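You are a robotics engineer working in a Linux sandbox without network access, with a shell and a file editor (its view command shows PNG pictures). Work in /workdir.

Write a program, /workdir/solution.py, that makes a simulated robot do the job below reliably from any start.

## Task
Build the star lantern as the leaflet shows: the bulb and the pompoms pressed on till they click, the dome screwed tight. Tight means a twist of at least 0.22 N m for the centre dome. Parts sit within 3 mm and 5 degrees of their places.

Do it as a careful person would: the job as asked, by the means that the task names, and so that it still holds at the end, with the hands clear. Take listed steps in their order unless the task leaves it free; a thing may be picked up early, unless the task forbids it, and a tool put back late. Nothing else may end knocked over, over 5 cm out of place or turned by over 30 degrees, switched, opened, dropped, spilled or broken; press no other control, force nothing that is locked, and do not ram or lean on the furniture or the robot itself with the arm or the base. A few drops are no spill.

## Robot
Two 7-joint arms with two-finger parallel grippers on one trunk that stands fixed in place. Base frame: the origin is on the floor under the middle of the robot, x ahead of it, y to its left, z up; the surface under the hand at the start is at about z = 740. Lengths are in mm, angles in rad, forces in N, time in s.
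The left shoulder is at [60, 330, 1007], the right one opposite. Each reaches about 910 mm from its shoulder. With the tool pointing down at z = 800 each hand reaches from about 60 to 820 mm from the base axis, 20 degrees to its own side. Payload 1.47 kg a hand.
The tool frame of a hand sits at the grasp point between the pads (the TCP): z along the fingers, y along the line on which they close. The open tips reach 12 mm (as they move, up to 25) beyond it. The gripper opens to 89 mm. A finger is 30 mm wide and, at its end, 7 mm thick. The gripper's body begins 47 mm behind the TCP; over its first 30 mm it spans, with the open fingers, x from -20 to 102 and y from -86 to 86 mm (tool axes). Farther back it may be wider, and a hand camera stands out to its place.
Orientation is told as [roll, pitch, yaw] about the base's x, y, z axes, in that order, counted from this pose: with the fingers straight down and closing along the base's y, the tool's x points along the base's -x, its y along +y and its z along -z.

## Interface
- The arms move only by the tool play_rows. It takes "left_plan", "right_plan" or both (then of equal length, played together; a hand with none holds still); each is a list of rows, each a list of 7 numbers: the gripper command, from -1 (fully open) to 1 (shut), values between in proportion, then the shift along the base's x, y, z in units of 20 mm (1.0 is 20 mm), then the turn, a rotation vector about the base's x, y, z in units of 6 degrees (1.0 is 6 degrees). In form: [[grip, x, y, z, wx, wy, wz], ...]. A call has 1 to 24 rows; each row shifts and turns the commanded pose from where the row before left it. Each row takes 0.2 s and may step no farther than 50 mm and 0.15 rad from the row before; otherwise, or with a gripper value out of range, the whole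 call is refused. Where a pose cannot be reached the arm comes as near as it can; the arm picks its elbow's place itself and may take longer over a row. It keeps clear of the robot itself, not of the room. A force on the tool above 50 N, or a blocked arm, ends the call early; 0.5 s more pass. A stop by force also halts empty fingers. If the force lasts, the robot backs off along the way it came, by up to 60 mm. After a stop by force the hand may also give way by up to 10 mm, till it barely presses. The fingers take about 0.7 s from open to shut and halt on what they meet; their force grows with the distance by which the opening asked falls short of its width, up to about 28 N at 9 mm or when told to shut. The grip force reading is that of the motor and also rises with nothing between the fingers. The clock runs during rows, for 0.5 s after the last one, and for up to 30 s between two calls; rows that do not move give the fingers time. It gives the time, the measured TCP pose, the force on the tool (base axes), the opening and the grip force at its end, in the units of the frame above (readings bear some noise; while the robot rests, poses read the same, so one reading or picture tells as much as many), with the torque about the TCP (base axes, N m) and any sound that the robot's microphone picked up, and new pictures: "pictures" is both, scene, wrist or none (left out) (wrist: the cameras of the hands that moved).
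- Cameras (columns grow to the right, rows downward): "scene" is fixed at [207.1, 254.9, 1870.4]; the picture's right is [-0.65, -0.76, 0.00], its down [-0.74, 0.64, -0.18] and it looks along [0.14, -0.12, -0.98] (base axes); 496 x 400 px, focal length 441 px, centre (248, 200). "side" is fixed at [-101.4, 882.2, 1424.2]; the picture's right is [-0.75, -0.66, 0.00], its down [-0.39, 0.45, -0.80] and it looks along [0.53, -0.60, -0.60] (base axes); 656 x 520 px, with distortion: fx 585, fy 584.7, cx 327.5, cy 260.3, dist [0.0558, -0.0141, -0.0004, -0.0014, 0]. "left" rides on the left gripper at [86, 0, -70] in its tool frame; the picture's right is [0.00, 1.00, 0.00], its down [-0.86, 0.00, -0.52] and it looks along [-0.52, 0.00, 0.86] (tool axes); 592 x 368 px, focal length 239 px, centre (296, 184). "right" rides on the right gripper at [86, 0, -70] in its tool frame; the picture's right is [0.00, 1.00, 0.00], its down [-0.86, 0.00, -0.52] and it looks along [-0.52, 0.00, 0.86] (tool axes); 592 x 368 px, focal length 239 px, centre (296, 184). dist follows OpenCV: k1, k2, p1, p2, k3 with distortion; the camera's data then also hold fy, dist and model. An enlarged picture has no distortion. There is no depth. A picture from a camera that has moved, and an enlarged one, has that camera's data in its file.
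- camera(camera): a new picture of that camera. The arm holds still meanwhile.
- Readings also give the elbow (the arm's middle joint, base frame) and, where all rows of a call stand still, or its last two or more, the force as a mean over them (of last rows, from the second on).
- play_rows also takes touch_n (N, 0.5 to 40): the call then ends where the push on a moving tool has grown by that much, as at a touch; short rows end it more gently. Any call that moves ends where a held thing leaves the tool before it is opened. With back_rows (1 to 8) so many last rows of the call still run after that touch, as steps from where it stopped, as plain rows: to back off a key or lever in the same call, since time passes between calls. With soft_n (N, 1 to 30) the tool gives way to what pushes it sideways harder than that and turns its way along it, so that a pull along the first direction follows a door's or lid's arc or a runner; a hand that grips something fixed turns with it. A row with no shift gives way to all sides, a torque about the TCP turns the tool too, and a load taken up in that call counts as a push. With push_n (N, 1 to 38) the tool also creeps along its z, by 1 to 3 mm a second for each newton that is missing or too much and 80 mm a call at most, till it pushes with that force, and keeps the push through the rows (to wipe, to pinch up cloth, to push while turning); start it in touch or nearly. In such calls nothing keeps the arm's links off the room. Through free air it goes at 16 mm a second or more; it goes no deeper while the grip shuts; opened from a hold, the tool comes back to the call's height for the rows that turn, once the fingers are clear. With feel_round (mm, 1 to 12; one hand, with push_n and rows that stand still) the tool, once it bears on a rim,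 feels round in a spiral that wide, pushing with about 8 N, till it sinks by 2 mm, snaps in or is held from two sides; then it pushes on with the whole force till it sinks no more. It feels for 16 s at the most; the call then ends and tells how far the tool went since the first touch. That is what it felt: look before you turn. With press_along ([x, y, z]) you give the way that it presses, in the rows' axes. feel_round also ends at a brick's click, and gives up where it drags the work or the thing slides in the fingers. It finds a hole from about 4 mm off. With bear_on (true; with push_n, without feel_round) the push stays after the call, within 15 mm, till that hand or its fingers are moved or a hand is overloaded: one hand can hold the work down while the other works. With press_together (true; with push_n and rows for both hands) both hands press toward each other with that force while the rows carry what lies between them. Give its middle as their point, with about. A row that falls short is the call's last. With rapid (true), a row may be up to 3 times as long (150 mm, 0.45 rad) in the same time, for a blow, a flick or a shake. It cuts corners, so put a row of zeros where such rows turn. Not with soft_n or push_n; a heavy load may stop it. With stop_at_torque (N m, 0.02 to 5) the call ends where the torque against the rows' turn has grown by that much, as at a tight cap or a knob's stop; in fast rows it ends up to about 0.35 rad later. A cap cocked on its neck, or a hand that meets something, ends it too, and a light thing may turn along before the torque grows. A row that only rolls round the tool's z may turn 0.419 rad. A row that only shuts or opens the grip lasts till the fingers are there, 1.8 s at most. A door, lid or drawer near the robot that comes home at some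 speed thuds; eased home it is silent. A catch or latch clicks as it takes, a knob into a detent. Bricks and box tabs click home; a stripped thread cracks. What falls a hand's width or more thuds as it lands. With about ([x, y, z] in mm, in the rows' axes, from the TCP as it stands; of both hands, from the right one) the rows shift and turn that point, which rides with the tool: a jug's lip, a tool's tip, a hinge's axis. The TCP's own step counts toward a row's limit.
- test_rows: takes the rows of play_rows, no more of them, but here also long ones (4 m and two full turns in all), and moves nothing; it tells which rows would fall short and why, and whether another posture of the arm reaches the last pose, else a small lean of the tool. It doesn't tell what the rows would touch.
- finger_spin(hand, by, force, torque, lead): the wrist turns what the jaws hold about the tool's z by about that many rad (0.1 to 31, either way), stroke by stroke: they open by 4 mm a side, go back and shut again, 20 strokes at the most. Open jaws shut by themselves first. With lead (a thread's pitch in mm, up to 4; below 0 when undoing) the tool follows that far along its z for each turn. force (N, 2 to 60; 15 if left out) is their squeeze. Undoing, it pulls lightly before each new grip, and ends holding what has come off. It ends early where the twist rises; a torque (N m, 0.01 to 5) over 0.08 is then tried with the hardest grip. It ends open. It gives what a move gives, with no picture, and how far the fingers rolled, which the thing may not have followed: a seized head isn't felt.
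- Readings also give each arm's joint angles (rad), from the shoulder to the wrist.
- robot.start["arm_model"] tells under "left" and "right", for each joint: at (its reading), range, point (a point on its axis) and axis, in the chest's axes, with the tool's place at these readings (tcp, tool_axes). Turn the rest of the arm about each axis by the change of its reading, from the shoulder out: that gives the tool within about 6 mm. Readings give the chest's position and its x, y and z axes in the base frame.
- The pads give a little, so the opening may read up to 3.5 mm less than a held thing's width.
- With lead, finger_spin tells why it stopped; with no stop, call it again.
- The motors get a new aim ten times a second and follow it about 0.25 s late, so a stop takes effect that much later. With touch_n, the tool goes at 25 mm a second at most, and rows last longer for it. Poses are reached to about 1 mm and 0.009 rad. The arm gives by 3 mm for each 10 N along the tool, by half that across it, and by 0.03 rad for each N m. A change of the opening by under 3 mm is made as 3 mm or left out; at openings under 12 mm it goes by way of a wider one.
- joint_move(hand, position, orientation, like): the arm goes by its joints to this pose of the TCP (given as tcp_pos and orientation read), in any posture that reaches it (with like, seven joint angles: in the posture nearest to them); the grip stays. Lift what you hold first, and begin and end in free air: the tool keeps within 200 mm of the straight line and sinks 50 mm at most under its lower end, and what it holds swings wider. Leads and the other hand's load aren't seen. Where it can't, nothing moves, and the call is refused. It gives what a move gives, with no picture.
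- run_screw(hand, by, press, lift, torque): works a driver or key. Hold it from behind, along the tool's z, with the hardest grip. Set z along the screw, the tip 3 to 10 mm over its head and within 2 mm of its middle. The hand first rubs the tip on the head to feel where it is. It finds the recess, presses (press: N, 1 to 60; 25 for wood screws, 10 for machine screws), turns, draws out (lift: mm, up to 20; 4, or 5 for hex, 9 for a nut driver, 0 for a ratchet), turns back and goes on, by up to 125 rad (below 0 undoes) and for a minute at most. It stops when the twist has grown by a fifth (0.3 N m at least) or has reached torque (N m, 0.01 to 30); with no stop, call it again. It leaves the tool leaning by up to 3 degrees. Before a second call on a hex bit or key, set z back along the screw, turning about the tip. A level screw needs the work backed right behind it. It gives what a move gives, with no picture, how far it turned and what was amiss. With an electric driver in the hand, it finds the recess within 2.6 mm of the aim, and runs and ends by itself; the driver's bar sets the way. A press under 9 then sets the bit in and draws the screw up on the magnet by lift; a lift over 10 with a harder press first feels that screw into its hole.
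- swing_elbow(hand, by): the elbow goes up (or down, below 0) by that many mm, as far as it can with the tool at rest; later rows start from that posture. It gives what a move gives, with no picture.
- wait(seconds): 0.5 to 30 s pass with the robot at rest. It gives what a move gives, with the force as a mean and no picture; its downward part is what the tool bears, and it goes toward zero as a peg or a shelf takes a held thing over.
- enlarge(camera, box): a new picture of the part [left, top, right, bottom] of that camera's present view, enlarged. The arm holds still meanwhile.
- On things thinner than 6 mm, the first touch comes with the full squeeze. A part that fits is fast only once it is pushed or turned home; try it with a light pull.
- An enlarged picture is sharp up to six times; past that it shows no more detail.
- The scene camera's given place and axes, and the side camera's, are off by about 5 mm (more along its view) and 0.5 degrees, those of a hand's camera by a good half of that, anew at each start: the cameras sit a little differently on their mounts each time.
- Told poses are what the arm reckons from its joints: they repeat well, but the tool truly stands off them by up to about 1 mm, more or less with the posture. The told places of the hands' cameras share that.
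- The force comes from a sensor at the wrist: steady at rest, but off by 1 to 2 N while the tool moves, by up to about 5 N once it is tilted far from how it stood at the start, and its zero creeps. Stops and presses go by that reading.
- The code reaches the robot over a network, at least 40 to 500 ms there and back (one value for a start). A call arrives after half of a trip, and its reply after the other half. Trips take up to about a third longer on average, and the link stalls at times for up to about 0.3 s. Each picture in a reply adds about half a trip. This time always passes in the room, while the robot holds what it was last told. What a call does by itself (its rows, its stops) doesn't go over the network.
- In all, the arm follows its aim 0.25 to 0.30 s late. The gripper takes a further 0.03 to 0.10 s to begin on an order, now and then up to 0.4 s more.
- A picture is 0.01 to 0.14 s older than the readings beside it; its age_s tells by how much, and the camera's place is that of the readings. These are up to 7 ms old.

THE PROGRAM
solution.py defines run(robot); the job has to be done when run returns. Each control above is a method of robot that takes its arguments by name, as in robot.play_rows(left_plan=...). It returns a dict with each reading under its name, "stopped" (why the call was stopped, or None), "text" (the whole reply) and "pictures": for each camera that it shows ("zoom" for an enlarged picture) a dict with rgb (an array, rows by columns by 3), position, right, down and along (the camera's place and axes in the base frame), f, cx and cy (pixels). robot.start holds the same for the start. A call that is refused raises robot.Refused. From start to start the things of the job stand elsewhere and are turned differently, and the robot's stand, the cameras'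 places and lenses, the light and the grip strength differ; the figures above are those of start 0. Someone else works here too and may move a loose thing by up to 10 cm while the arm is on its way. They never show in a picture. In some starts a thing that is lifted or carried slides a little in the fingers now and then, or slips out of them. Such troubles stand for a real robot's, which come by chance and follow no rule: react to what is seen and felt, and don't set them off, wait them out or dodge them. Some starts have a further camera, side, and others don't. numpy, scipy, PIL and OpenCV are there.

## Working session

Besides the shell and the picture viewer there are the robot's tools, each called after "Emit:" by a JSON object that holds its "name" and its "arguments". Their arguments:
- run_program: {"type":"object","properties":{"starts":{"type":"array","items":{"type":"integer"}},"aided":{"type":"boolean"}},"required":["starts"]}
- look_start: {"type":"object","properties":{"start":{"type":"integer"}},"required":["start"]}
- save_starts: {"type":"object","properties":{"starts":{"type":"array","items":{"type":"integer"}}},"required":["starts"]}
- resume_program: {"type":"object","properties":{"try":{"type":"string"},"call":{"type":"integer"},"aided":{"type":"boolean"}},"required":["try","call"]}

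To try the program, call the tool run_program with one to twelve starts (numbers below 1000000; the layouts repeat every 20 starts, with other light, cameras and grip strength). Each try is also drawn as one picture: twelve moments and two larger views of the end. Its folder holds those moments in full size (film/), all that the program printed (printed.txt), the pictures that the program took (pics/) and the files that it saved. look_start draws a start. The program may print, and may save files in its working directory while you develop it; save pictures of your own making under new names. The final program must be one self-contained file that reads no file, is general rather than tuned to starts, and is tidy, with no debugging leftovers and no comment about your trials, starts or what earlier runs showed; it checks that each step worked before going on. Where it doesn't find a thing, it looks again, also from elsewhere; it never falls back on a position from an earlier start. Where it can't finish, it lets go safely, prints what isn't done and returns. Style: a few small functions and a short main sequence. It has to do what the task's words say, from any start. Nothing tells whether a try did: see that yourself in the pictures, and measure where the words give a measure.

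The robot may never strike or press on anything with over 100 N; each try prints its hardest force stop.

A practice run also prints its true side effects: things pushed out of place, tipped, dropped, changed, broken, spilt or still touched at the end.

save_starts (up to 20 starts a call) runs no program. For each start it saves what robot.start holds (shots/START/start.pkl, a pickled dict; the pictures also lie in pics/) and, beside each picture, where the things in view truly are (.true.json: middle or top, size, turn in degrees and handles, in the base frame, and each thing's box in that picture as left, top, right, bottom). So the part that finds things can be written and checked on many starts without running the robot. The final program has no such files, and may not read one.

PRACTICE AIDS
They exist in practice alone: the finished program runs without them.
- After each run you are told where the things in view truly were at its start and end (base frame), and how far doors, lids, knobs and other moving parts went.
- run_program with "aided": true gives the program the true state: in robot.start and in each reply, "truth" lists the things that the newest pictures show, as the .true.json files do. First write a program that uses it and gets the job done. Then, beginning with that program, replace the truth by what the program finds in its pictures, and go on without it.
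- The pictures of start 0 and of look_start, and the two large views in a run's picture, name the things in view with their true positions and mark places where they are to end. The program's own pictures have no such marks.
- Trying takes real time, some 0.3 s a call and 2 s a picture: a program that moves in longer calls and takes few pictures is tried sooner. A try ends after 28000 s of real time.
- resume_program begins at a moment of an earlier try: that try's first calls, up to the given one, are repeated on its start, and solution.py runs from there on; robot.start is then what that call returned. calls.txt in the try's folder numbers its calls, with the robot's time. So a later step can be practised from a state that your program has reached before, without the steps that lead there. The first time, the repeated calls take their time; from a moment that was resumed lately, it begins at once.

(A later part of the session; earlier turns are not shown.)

View /workdir/tmp/m.png

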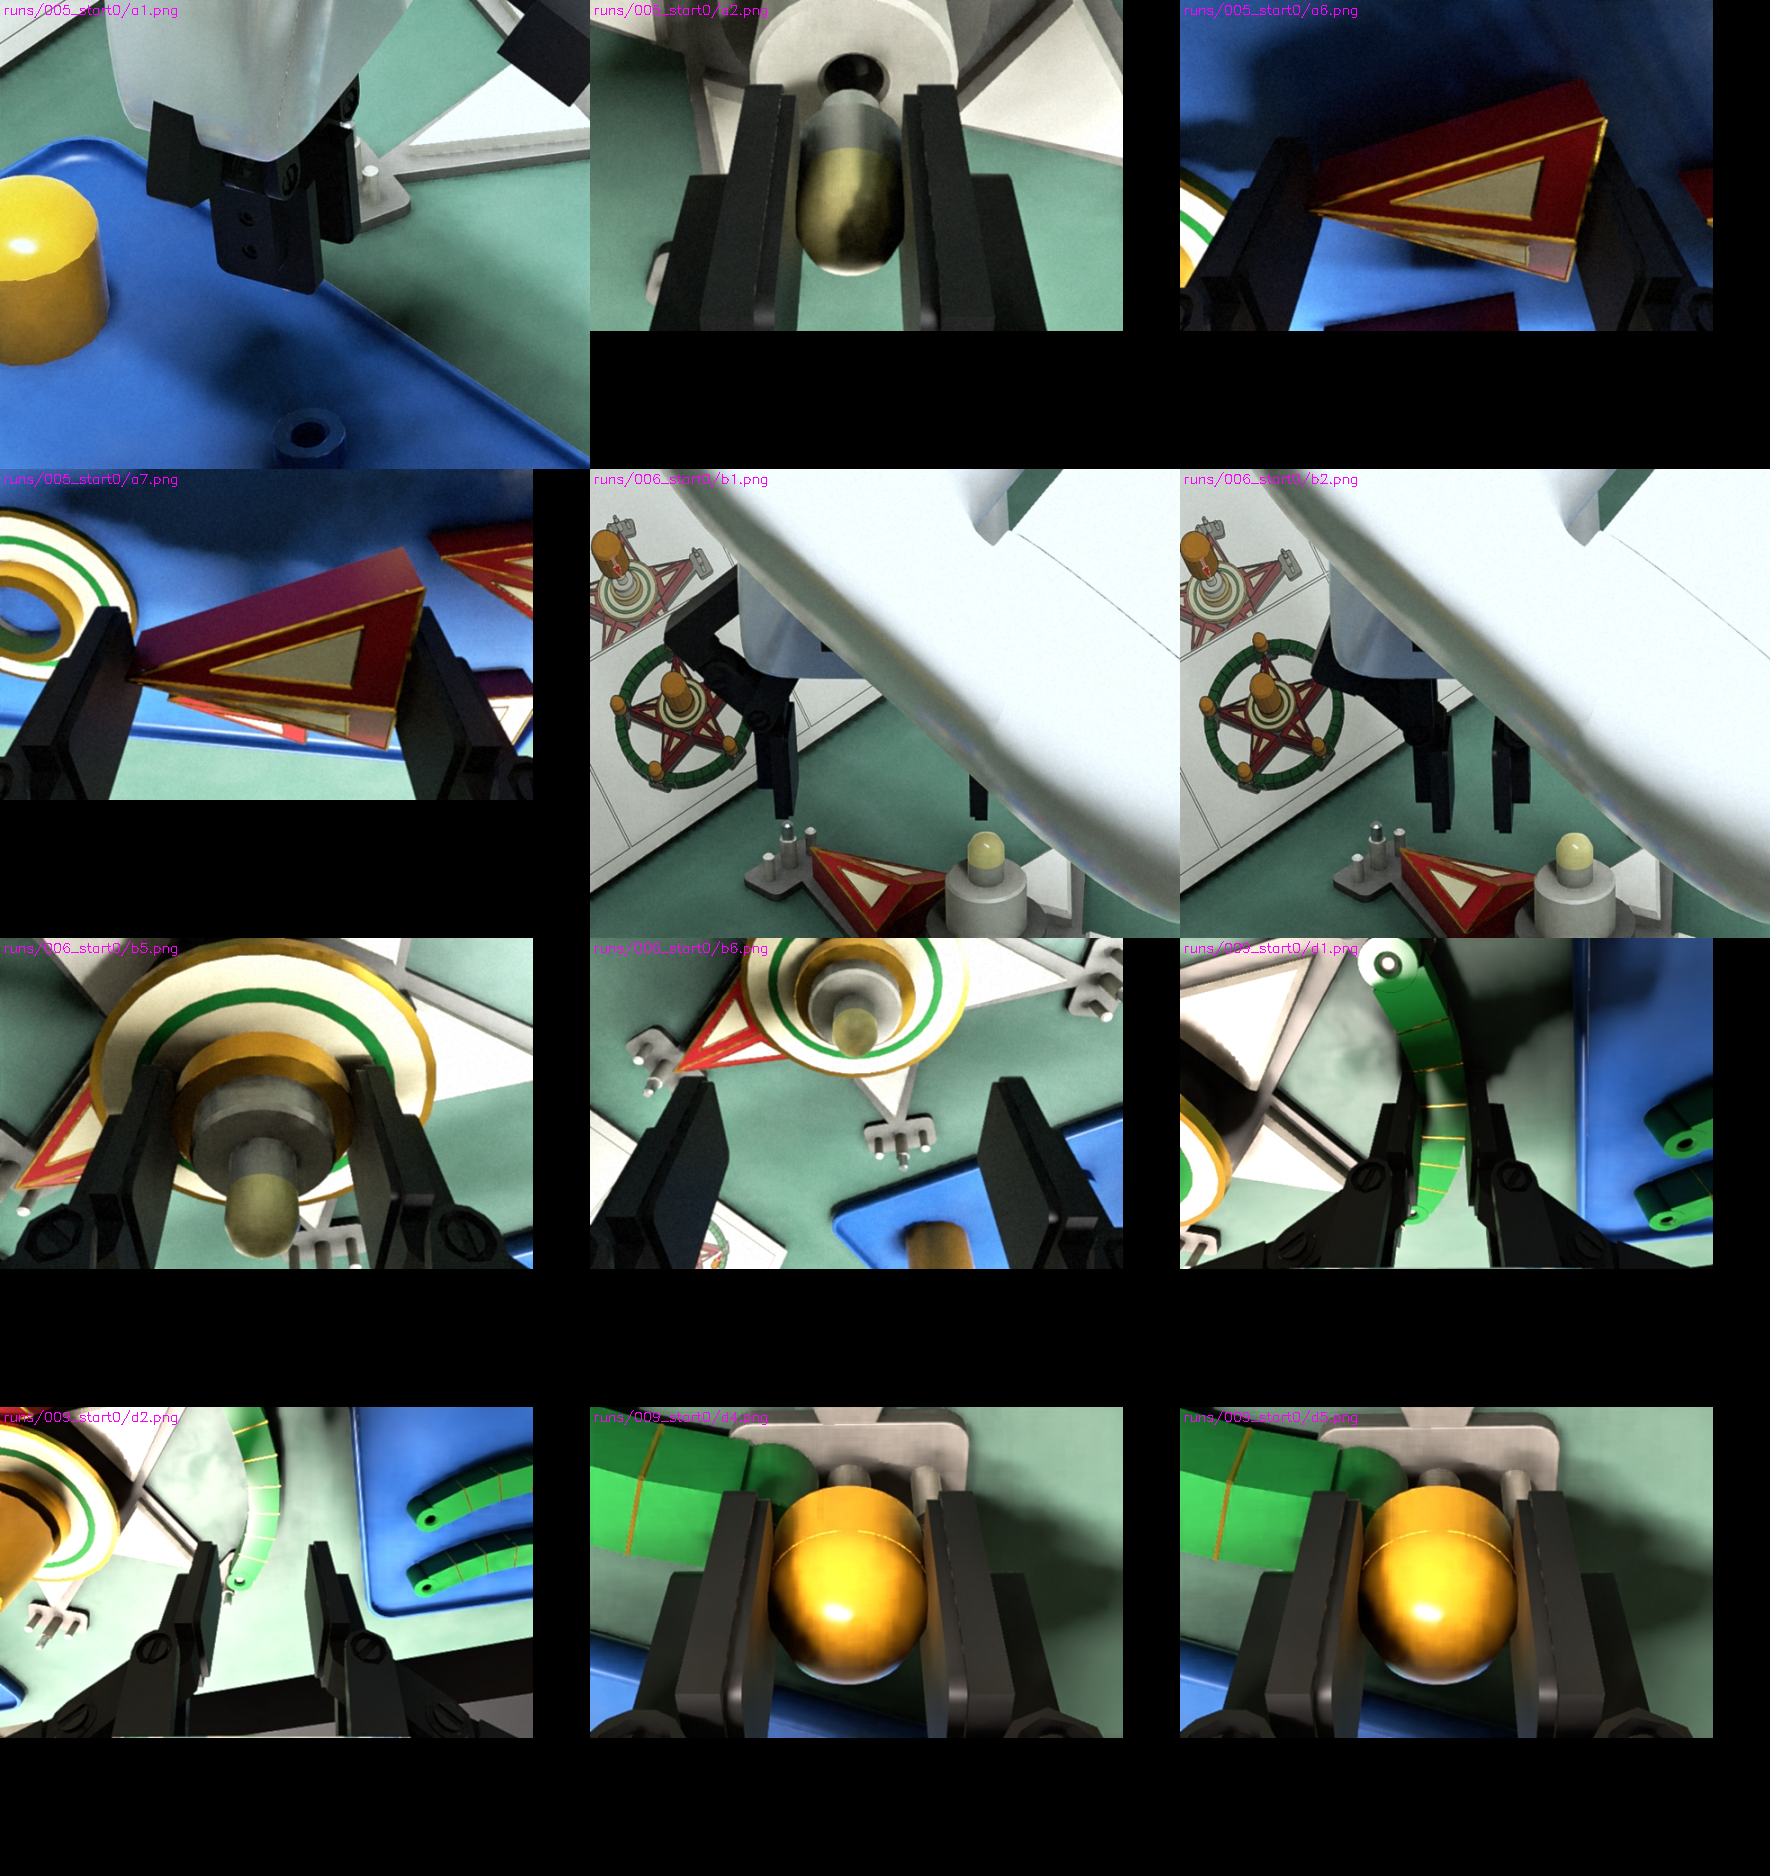

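```bash
mkdir -p /workdir/src && cd /workdir/src && cat > a_vision.py <<'E'
"""Build the star lantern, guided by the hand cameras and by touch.

Poses are 4 x 4 matrices in the base frame, lengths are in mm, angles in rad. Every thing is
known by a model of its edges, which is fitted to the pictures.
"""
from dataclasses import dataclass
from itertools import product

import cv2
import numpy as np
from numpy import pi, radians
from numpy.linalg import inv, norm
from scipy.spatial import ConvexHull
from scipy.spatial.transform import Rotation

TABLE, TRAY = 740, 744      # heights of the table top and of the trays' floors
TRAVEL = 875                # height of the TCP at which an empty hand clears the lantern


# ---------------------------------------------------------------- geometry

def pose(x=0, y=0, z=0, rx=0, ry=0, rz=0):
    """The pose with this shift and this rotation vector."""
    T = np.eye(4)
    T[:3, :3], T[:3, 3] = Rotation.from_rotvec([rx, ry, rz]).as_matrix(), (x, y, z)
    return T


def at(T, points):
    return np.asarray(points, float) @ T[:3, :3].T + T[:3, 3]


def unit(v):
    return v / norm(v, axis=-1, keepdims=True).clip(1e-9)


def turn_of(T):
    return Rotation.from_matrix(T[:3, :3]).as_rotvec()


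def raised(T, z):
    """The same pose at height z."""
    return pose(z=z - T[2, 3]) @ T


class Shape:
    """Samples along a thing's edges, and the convex solids of which it is made.

    A sample is a point, a step along the edge and the normals of the two faces that meet there.
    These normals are zero at a sharp edge, which shows from all sides.
    """

    def __init__(self, edges=(), solids=()):
        self.edges, self.solids = np.reshape(edges, (-1, 4, 3)), list(solids)
        self.points = self.edges[:, 0]

    def __add__(self, other):
        return Shape(np.vstack([self.edges, other.edges]), self.solids + other.solids)

    def moved(self, T):
        edges, back = self.edges @ T[:3, :3].T, inv(T)
        edges[:, 0] += T[:3, 3]
        return Shape(edges, [(planes @ back, at(T, middle), size) for planes, middle, size in self.solids])

    def hides(self, points, eye):
        rays, hidden = unit(eye - points), np.zeros(len(points), bool)
        for planes, middle, size in self.solids:
            near = ((rays @ (middle - eye)) ** 2 > norm(middle - eye) ** 2 - size ** 2) & ~hidden
            if near.any():
                slope = rays[near] @ planes[:, :3].T + 1e-12
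                cut = -(points[near] @ planes[:, :3].T + planes[:, 3] + 0.3) / slope
                hidden[near] = np.where(slope < 0, cut, 0).max(1) < np.where(slope > 0, cut, 1e9).min(1)
        return hidden

    def outline(self, eye, every=1):
        """The samples that show as edges from eye."""
        facing = np.einsum('nij,nj->ni', self.edges[:, 2:], eye - self.points)
        edges = self.edges[facing.prod(1) <= 0][::every]
        return edges[~self.hides(edges[:, 0], eye)]

    def gap(self, points):
        """About how far the nearest of the points is from the solids."""
        return min((points @ p[:, :3].T + p[:, 3]).max(1).min(initial=99) for p, _, _ in self.solids)


def solid(*corners):
    corners = np.vstack(corners)
    middle, planes = corners.mean(0), np.unique(ConvexHull(corners).equations.round(4), axis=0)
    return Shape(solids=[(planes, middle, norm(corners - middle, axis=1).max())])


def wire(starts, ends, normals=0):
    """Straight edges, sampled every 2 mm or so."""
    starts, ends = np.reshape(starts, (-1, 3)), np.reshape(ends, (-1, 3))
    counts = np.ceil(norm(ends - starts, axis=1) / 2).astype(int).clip(1)
    edges = np.zeros((len(starts), 4, 3))
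    edges[:, 0], edges[:, 1], edges[:, 2:] = starts, (ends - starts) / counts[:, None], normals
    edges = np.repeat(edges, counts, axis=0)
    edges[:, 0] += edges[:, 1] * np.concatenate([np.arange(n) + 0.5 for n in counts])[:, None]
    return Shape(edges)


def loop(ring):
    return wire(ring, np.roll(ring, -1, 0))


def ring(outline, z):
    return np.c_[outline, np.full(len(outline), z)]


def circle(radius, angles=np.arange(24) * pi / 12):
    return radius * np.c_[np.cos(angles), np.sin(angles)]


def loft(*rings, smooth=0.8):
    """The convex body through rings that lie one above the other. Its foot shows as no edge."""
    here = np.array(rings, float)
    after = np.roll(here, -1, 1)
    faces = unit(np.cross(after[1:] - here[:-1], here[1:] - after[:-1]))
    above = np.vstack([faces[1:], np.broadcast_to([0, 0, 1.0], faces[:1].shape)])
    normals = np.stack([np.r_[faces, faces], np.r_[above, np.roll(faces, 1, 1)]], 2).reshape(-1, 2, 3)
    normals[normals.prod(1).sum(1) < smooth] = 0
    return wire(np.r_[here[1:], here[:-1]], np.r_[after[1:], here[1:]], normals) + solid(*rings)


def lathe(*profile, x=0, y=0):
    return loft(*[ring(circle(r) + (x, y), z) for r, z in profile])


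def rim(radius, z, x=0, y=0):
    return loop(ring(circle(radius) + (x, y), z))


def wedge(base, apex, half_width):
    return np.array([[base, half_width], [base, -half_width], [apex, 0]])


# ---------------------------------------------------------------- the kit and the hand

FIFTHS = [pose(rz=k * 2 * pi / 5) for k in range(5)]
ANY_TURN = [pose(rz=k * pi / 12) for k in range(24)]


def frame_shape():
    """The frame, with its hub at the origin and one arm along x."""
    centres = (132.1, 16.9), (117.2, 16.9), (117.2, -16.9), (132.1, -16.9)
    pad = np.vstack([circle(5, radians([0, 30, 60, 90]) + k * pi / 2) + c for k, c in enumerate(centres)])
    boss = wedge(43.7, 103.5, 24.2)
    arm = (loft(ring(pad, 0), ring(pad, 5), smooth=0.7)
           + wire([(41.5, 30.1, 5), (41.5, -30.1, 5)], [(112.5, 5, 5), (112.5, -5, 5)])
           + loft(ring(boss, 5), ring(boss, 10.4), ring(wedge(45.2, 99.5, 22), 13.6), smooth=0.95)
           + lathe((4.1, 5), (4.1, 21.2), x=125.1) + lathe((2.85, 21.2), (2.85, 29.4), x=125.1)
           + lathe((2.8, 5), (2.8, 18.4), x=124.3, y=14.2) + lathe((2.8, 5), (2.8, 18.4), x=124.3, y=-14.2))
    hub = lathe((27.1, 5), (27.1, 32)) + lathe((18.2, 32), (18.2, 55.4)) + rim(5.1, 56)
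    return sum((arm.moved(T) for T in FIFTHS), hub)


def point_shape():
    base = wedge(0, 69, 28)
    return loft(ring(base, 0), ring(base, 17.5), ring(base / 1000 + (4.4, 0), 26.4), smooth=1) + loop(ring(base, 0))


def arc_shape():
    """A ring arc, with the middle between its holes at the origin and its bulge along x."""
    angles = np.linspace(-0.5135, 0.5135, 9)
    sides = np.array([ring(circle(r, angles) - (109.1, 0), z) for r in (116.7, 133.7) for z in (0, 16.1)])
    pieces = [solid(*sides[:, k:k + 2]) for k in range(8)]
    eyes = [lathe((8.5, 0), (8.5, 16.1), y=y) + rim(2.9, 16.1, y=y) for y in (61.5, -61.5)]
    bands = wire(sides[1, 1:-1], sides[3, 1:-1])
    return sum(pieces + eyes, wire(sides[:, :-1], sides[:, 1:]) + bands)


def tip(width):
    """How far the fingertips reach beyond the TCP at this opening."""
    return np.sqrt(55 ** 2 - (width / 2 - 8.9) ** 2) - 30


def box(x, y, z):
    return np.array(list(product(x, y, z)), float)


def fingers(width):
    """Both fingers in the tool frame, with the edges that stand out in the hand's own camera."""
    edges = wire([(14.6, 2.6, -1.3), (16.3, 6.8, -5), (-11, -0.05, -2.1), (-14, -0.05, -6)],
                 [(14.6, 6.2, -1.3), (16.3, 6.8, -12), (11, -0.05, -2.1), (-14, -0.05, -34)])
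    finger = (edges + solid(box((-16, 16), (0, 7), (-40, 0))) + solid(box((-12, 12), (7, 14), (-40, -9)))
              + solid(box((-16, 16), (0, 24), (-36,)), box((-18, 18), (-8, 50), (-66,))))
    finger = finger.moved(pose(y=width / 2, z=tip(width)))
    return finger + finger.moved(np.diag([1.0, -1, 1, 1]))


FRAME = frame_shape()
PALM = solid(box((-20, 102), (-45, 45), (-47, -77)), box((-45, 110), (-45, 45), (-150,)))


@dataclass(eq=False)
class Kind:
    name: str
    shape: Shape
    hues: tuple             # range of a strong colour on it, in degrees; None for a pale thing
    seats: list             # its places on the frame
    grip: tuple             # x and z of the TCP on the part; the fingers close along its x
    width: float            # opening that the fingers read when they hold it
    opening: float          # opening with which they come down over it
    round: bool = True
    sink: float = 0         # how far above its seat it stands when it is first felt

    @property
    def turns(self):
        return ANY_TURN if self.round else ANY_TURN[:1]


BULB = Kind('bulb', lathe((8.1, 9), (8.1, 25), (6.4, 28.8), (3.3, 31.8)) + lathe((4.7, 0), (4.7, 9))
            + rim(8.1, 9) + rim(8.1, 19), None, [pose(z=47)], (0, 37), 16, 45, sink=1.5)
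POINT = Kind('star point', point_shape(), (-40, 15), [T @ pose(x=41.2, z=5) for T in FIFTHS],
             (34.5, 27.5), 68.8, 84, round=False)
HALO = Kind('halo disc', lathe((48.2, 0), (48.2, 4.6)) + lathe((24.4, 4.6), (24.4, 14.2)) + rim(48.2, 0)
            + rim(45.65, 4.6) + rim(36.9, 4.6) + rim(33.1, 4.6) + rim(24.4, 4.6) + rim(18.5, 14.2),
            (20, 65), [pose(z=31.7)], (0, 29.3), 48.8, 72)
DOME = Kind('dome', lathe((23.8, 0), (23.8, 36.2), (20.2, 41.8), (11.9, 45.8), (0.1, 47)) + rim(23.8, 0),
            (20, 65), [pose(z=45.8)], (0, 37), 47.7, 70, sink=5.5)
ARC = Kind('ring arc', arc_shape(), (90, 165), [T @ pose(rz=pi / 5) @ pose(x=108.5, z=5) for T in FIFTHS],
           (15.8, 28.1), 17.9, 40, round=False)
POMPOM = Kind('pompom', lathe((12.7, 0), (12.7, 11.6), (12.6, 14), (11, 18), (8.6, 21.5), (4, 23.4), (0.1, 24))
              + rim(12.7, 0), (20, 65), [T @ pose(x=125.1, z=21.2) for T in FIFTHS], (0, 27.7), 24.8, 45, sink=1.2)
STEPS = BULB, POINT, HALO, DOME, ARC, POMPOM


# ---------------------------------------------------------------- seeing

class View:
    """A picture, taken from the pose camera. screen is whatever is known to block the view."""

    def __init__(self, picture, camera, screen):
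        self.camera, self.screen, self.f = camera, screen, picture['f']
        self.centre = np.array([picture['cx'], picture['cy']]) - 0.5
        self.rgb = np.ascontiguousarray(picture['rgb'])
        self.size = np.array(self.rgb.shape[1::-1])
        self.image = cv2.GaussianBlur(np.sqrt(self.rgb + np.float32(8)), (0, 0), 0.8)
        dy, dx = np.gradient(self.image, axis=(0, 1))
        slopes = np.dstack([norm(c * dx + s * dy, axis=2) for c, s in circle(1, np.arange(8) * pi / 8)])
        slopes = (slopes - 1.5 * np.roll(slopes, 4, 2)).clip(0)
        self.edginess = np.float32(slopes / (slopes + 0.3))     # by direction of the edge

    def pixels(self, points):
        """Where points, given in the camera's frame, show."""
        return points[..., :2] / points[..., 2:].clip(1) * self.f + self.centre

    def inside(self, pixels):
        return ((pixels > 3) & (pixels < self.size - 4)).all(-1)

    def ground(self, pixels, z):
        """The points at height z that show at these pixels."""
        rays = np.c_[(pixels - self.centre) / self.f, np.ones(len(pixels))] @ self.camera[:3, :3].T
        return self.camera[:3, 3] + rays * (z - self.camera[2, 3]) / rays[:, 2:]

    def outline(self, shape, T, every=1):
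        """The visible samples of shape at pose T: points in the camera's frame, normals, lengths."""
        edges = shape.outline(at(inv(T), self.camera[:3, 3]), every)
        edges = edges[~self.screen.hides(at(T, edges[:, 0]), self.camera[:3, 3])]
        seen = inv(self.camera) @ T
        points = at(seen, edges[:, 0])
        steps = self.pixels(at(seen, edges[:, 0] + edges[:, 1])) - self.pixels(points)
        return points, unit(steps)[:, ::-1] * (1, -1), norm(steps, axis=1) * points[:, 2] / self.f

    def search(self, shape, T, span, step):
        """The pose within span (shifts and turns in T's axes) that lays most edges on the picture's."""
        radius = norm(shape.points, axis=1).mean()
        grids = [np.linspace(-s, s, 2 * int(np.ceil(s * lever / step)) + 1)
                 for s, lever in zip(span, [1, 1, 1, radius, radius, radius])]
        shifts = np.array(list(product(*grids[:3]))) @ T[:3, :3].T
        slack = 2 * int(step / 2 * self.f / norm((T - self.camera)[:3, 3])) + 1
        edginess = cv2.blur(cv2.dilate(self.edginess, np.ones((slack, slack))), (slack, slack))
        edginess[[0, -1]] = edginess[:, [0, -1]] = 0.1
        best = 0, T
        for turn in product(*grids[3:]):
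            turned = T @ pose(0, 0, 0, *turn)
            points, normals, lengths = self.outline(shape, turned, max(1, int(step)))
            pixels = self.pixels(np.float32(shifts @ self.camera[:3, :3])[:, None] + np.float32(points))
            u, v = (pixels + 0.5).astype(int).clip(0, self.size - 1).transpose(2, 0, 1)
            ways = np.rint(np.arctan2(normals[:, 1], normals[:, 0]) * 8 / pi).astype(int) % 8
            scores = edginess[v, u, ways] @ lengths / (lengths.sum() + 10)
            if scores.max() > best[0]:
                best = scores.max(), pose(*shifts[scores.argmax()]) @ turned
        return best[1]

    def nearest_edges(self, pixels, normals, reach):
        """The offset along each normal to an edge within reach (in pixels), and how clear that is."""
        offsets = np.arange(-np.ceil(2 * reach), np.ceil(2 * reach) + 1) / 2
        lines = pixels[:, None] + offsets[:, None] * normals[:, None]
        colours = sum(cv2.remap(self.image, np.float32(lines + side * normals[:, None, ::-1] * (1, -1)), None,
                                cv2.INTER_LINEAR, borderMode=cv2.BORDER_REPLICATE) for side in (-1.5, 0, 1.5))
        slopes = norm(np.gradient(colours / 3, 0.5, axis=1), axis=2)
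        before, here, after, offsets = slopes[:, :-2], slopes[:, 1:-1], slopes[:, 2:], offsets[1:-1]
        peaks = (here >= before) & (here > after) & (here > 0.12)
        best = np.arange(len(here)), (peaks * here / (here + 0.4) * np.exp(-(offsets / reach) ** 2)).argmax(1)
        exact = offsets + (after - before) / (2 * here - before - after).clip(1e-6) / 4
        return (exact * peaks)[best], (peaks * here ** 2 / (here ** 2 + 0.08))[best]

    def refine(self, shape, T, spread, reach=2.0):
        """Pull the edges onto the picture's. Gives the pose and the share of edges that agree."""
        move, firmness = np.zeros(6), np.diag(1 / np.maximum(spread, 1e-5) ** 2)
        for reach in np.geomspace(reach, 0.6, 4):
            now = T @ pose(*move)
            points, normals, lengths = self.outline(shape, now)
            shown = self.inside(self.pixels(points))
            points, normals, lengths = points[shown], normals[shown], lengths[shown]
            if lengths.sum() < 20:
                return T, 0
            pixel = np.median(points[:, 2]) / self.f
            reach = max(reach, 2.5 * pixel)
            offsets, clear = self.nearest_edges(self.pixels(points), normals, reach / pixel)
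            back = inv(now) @ self.camera
            pull = np.c_[normals, -(normals * points[:, :2]).sum(1) / points[:, 2]] @ back[:3, :3].T
            pull = np.c_[pull, np.cross(at(back, points), pull)]
            wanted, change = offsets * points[:, 2] / self.f, np.zeros(6)
            for _ in range(5):
                weights = lengths * clear / (1 + ((wanted - pull @ change) / reach * 2.5) ** 2)
                change = np.linalg.solve(pull.T * weights @ pull + firmness,
                                         pull.T * weights @ wanted - firmness @ move)
            move += change
        agree = clear * np.exp(-((wanted - pull @ change) / max(0.6, pixel)) ** 2)
        return T @ pose(*move), agree @ lengths / lengths.sum()

    def fit(self, shape, T, span, step=1.5):
        """Search, then refine the same shifts and turns."""
        return self.refine(shape, self.search(shape, T, span, step), span, max(step, 1))
E
cat > ../dev/t1.py <<'E'
import sys,time,pickle; sys.path.insert(0,'../src')
from a_vision import *
np.set_printoptions(precision=2,suppress=True,linewidth=160)
def load(n): return pickle.load(open(n+'.pkl','rb'))
def campose(pic):
    T=np.eye(4); R=np.c_[pic['right'],pic['down'],pic['along']]; T[:3,:3]=Rotation.from_matrix(R).as_matrix(); T[:3,3]=pic['position']; return T
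def v6(T): return np.r_[T[:3,3],np.degrees(turn_of(T))]
def draw(view,items,k=2,gamma=1):
    im=cv2.resize((255*(view.rgb[:,:,::-1]/255.)**gamma).astype(np.uint8),None,fx=k,fy=k,interpolation=cv2.INTER_CUBIC)
    for sh,T,*c in items:
        p,_,_=view.outline(sh,T)
        for u,v in (view.pixels(p)+.5)*k-.5:
            if abs(u)<5000 and abs(v)<5000: cv2.circle(im,(int(round(u*16)),int(round(v*16))),20,c[0] if c else (255,0,255),-1,cv2.LINE_AA,4)
    return im
def sheet(ims,name='/workdir/tmp/m.png',cols=2,sc=.7):
    ims=[cv2.resize(i,(int(1184*sc),int(736*sc)),interpolation=cv2.INTER_AREA) for i in ims]
    while len(ims)%cols: ims.append(ims[0]*0)
    cv2.imwrite(name,np.vstack([np.hstack(ims[i:i+cols]) for i in range(0,len(ims),cols)]))
FX=pose(1.11,.95,5.0,.006,-.0017,-.0002)
if __name__=='__main__':
    print([len(k.shape.edges) for k in STEPS],len(FRAME.edges))
    ims=[]
    for n in ('g89_0','g60_0','g30_0'):
        pic=load('../runs/012_start0/'+n); T=np.eye(4); T[:3,:3]=pic['rot']; T[:3,3]=pic['tcp']
        C=campose(pic); v=View(pic,C,Shape()); sh=fingers(pic['w']).moved(inv(C)@T); sh.solids=[]
        t=time.time(); X=v.search(sh,C,(8,8,12,0,0,0),1); X,q=v.refine(sh,X,(3,3,3,.005,.005,.005),1.5)
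        print(v6(inv(X)@C),q,time.time()-t); im=draw(v,[(sh,X)],gamma=.5)
        g=np.stack(np.meshgrid(np.arange(0,592,6),np.arange(0,368,6)),-1).reshape(-1,2); v2=View(pic,C@FX,Shape())
        h=fingers(pic['w']).moved(T).hides(v2.ground(g,740),v2.camera[:3,3])
        for u,w in g[h]: cv2.circle(im,(int(u*2),int(w*2)),1,(0,255,255),-1)
        ims.append(im)
    print(v6(FX))
    pic=load('../runs/004_start0/f90_60_z0'); v=View(pic,campose(pic)@FX,Shape())
    t=time.time(); X=v.search(FRAME,pose(450,300,740,rz=.5),(150,150,0,0,0,pi/5),5); print(v6(X),time.time()-t)
    X,q=v.fit(FRAME,X,(5,5,0,0,0,.06)); print(v6(X),q,time.time()-t); ims.append(draw(v,[(FRAME,X)]))
    sheet(ims)
E
cd ../dev && python3 t1.py
```

```text
[672, 301, 1176, 1152, 911, 744] 6601/workdir/dev/../src/a_vision.py:272: RuntimeWarning: divide by zero encountered in scalar divide
  slack = 2 * int(step / 2 * self.f / norm((T - self.camera)[:3, 3])) + 1
Traceback (most recent call last):
  File "/workdir/dev/t1.py", line 26, in <module>
    t=time.time(); X=v.search(sh,C,(8,8,12,0,0,0),1); X,q=v.refine(sh,X,(3,3,3,.005,.005,.005),1.5)
                     ~~~~~~~~^^^^^^^^^^^^^^^^^^^^^^^
  File "/workdir/dev/../src/a_vision.py", line 272, in search
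    slack = 2 * int(step / 2 * self.f / norm((T - self.camera)[:3, 3])) + 1
                ~~~^^^^^^^^^^^^^^^^^^^^^^^^^^^^^^^^^^^^^^^^^^^^^^^^^^^^
OverflowError: cannot convert float infinity to integer
```

View /workdir/tmp/m.png

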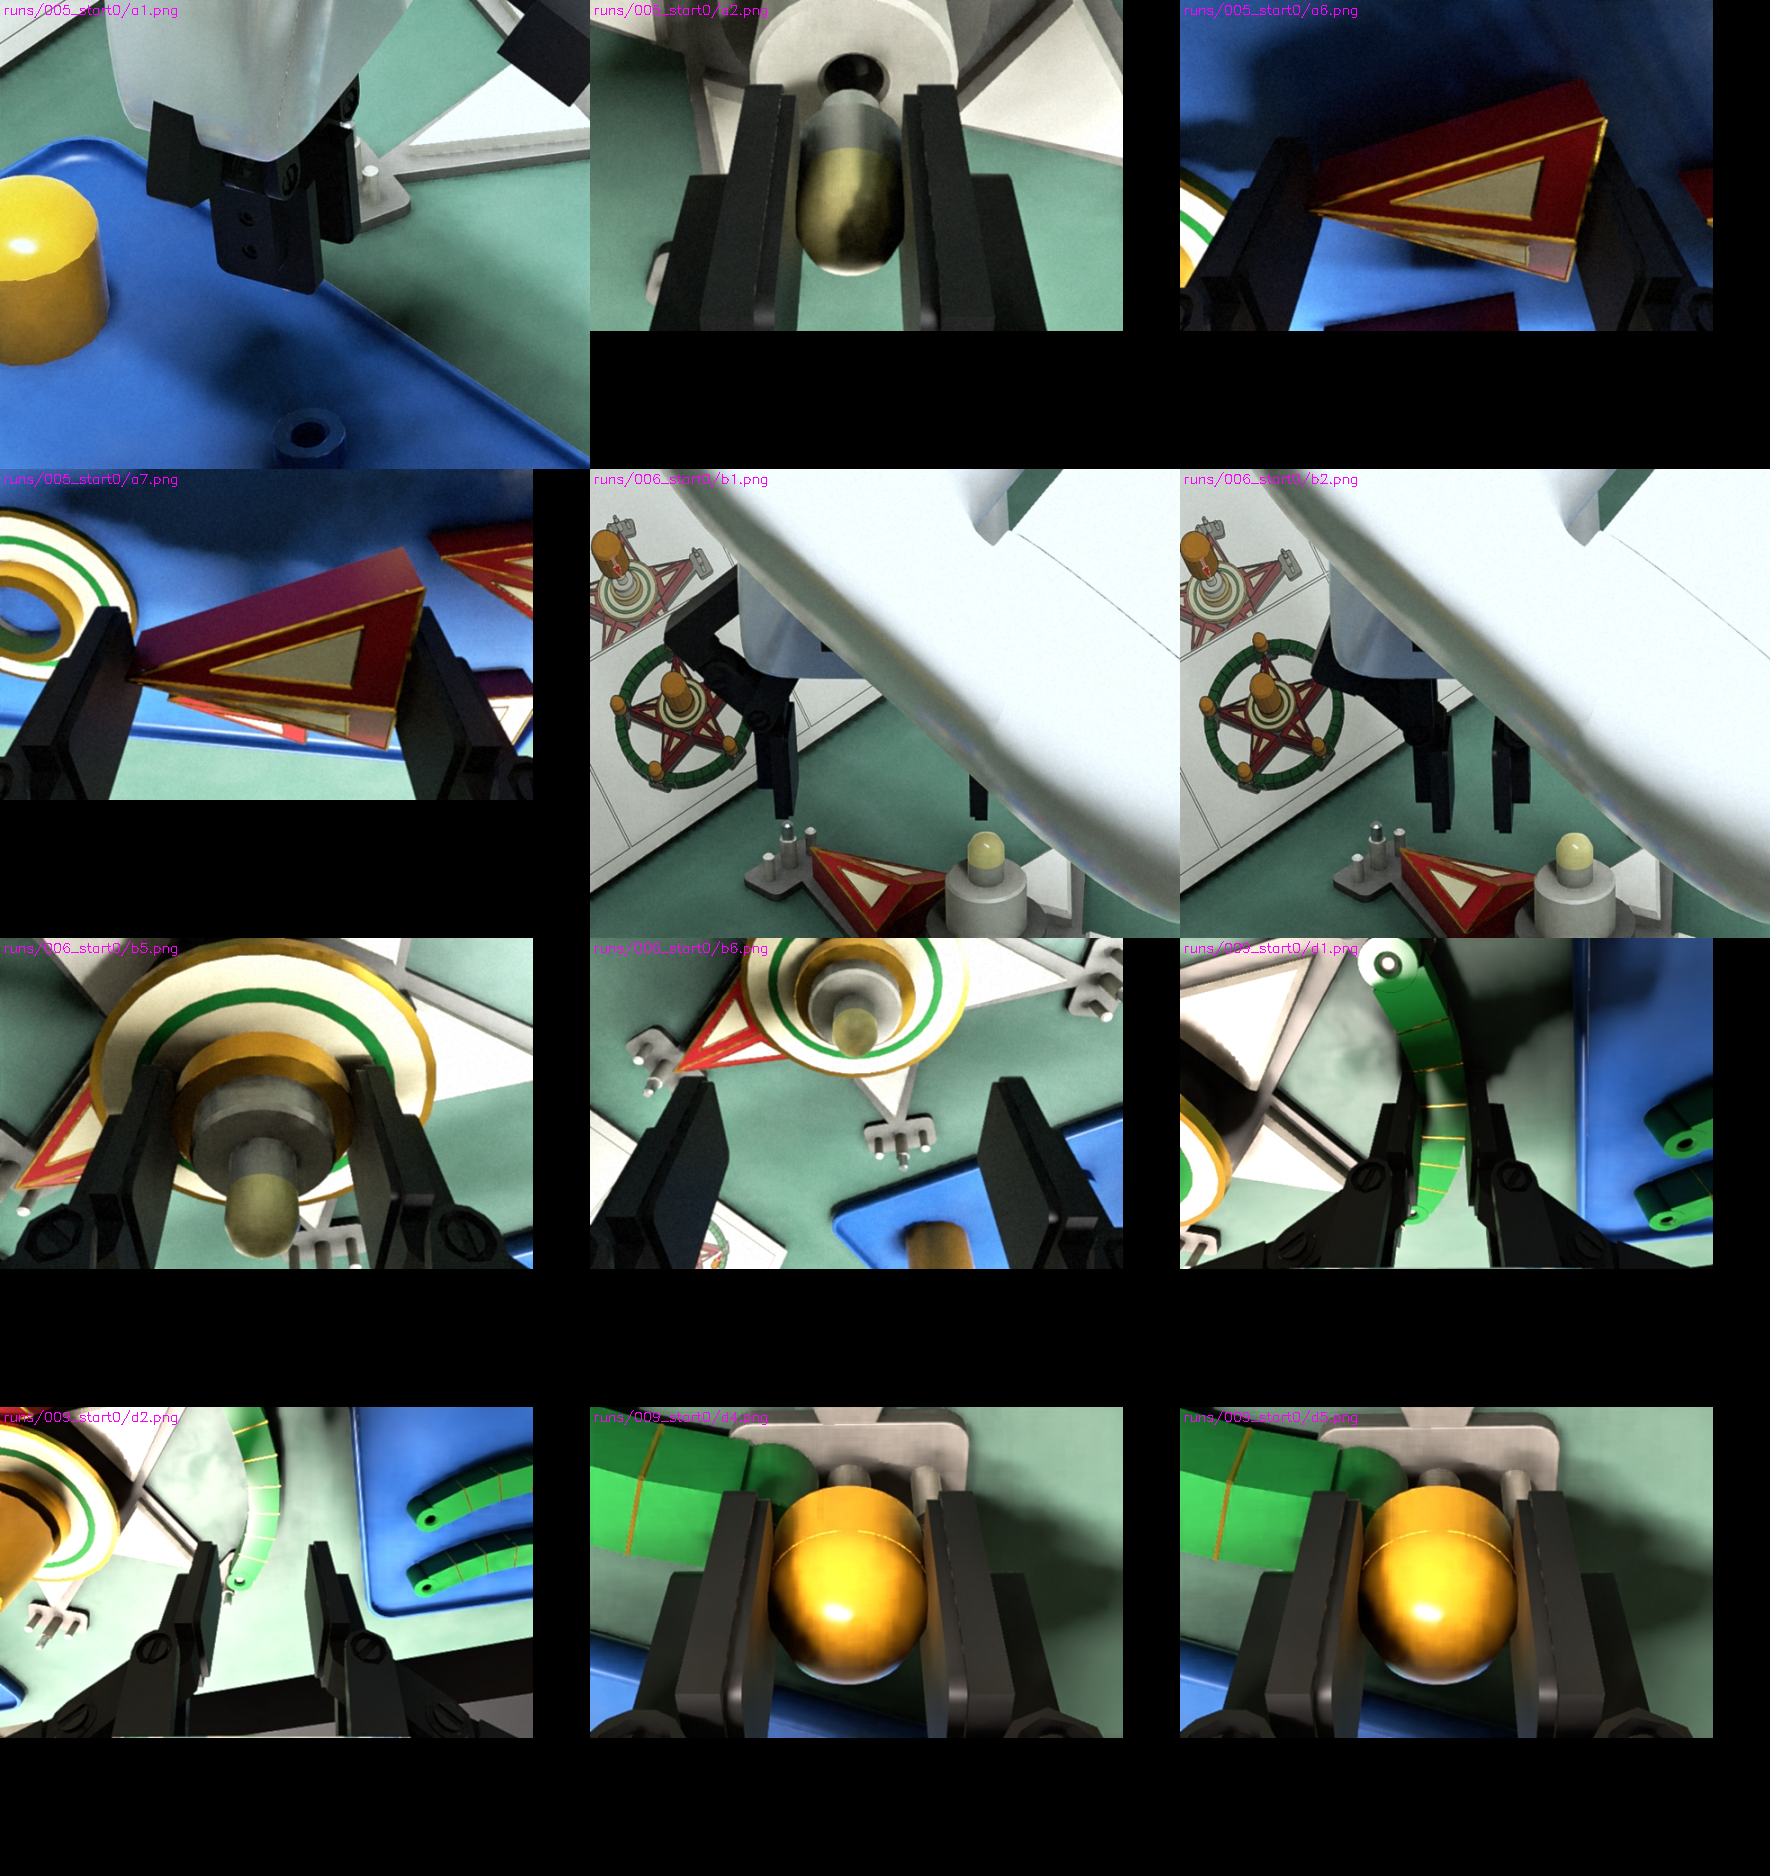

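```bash
cd /workdir/src && python3 - <<'E'
s=open('a_vision.py').read()
s=s.replace("        slack = 2 * int(step / 2 * self.f / norm((T - self.camera)[:3, 3])) + 1\n","        slack = 2 * int(step / 2 * self.f / at(inv(self.camera) @ T, shape.points.mean(0))[2]) + 1\n")
open('a_vision.py','w').write(s)
E
cd ../dev && python3 t1.py
```

```text
[672, 301, 1176, 1152, 911, 744] 6601
[1.05 0.56 5.22 0.01 0.   0.02] 0.9778385456147917 0.03205156326293945
[ 1.02  0.48  5.14 -0.    0.01  0.01] 0.9713569529460168 0.031125545501708984
[ 1.02  0.4   5.09 -0.    0.01 -0.  ] 0.9526739346442826 0.03423428535461426
[ 1.11  0.95  5.    0.34 -0.1  -0.01]
[490.75 225.41 740.     0.     0.     0.36] 2.80798077583313
[492.18 224.86 740.    -0.     0.     1.06] 0.6950406249600709 2.974518060684204
```

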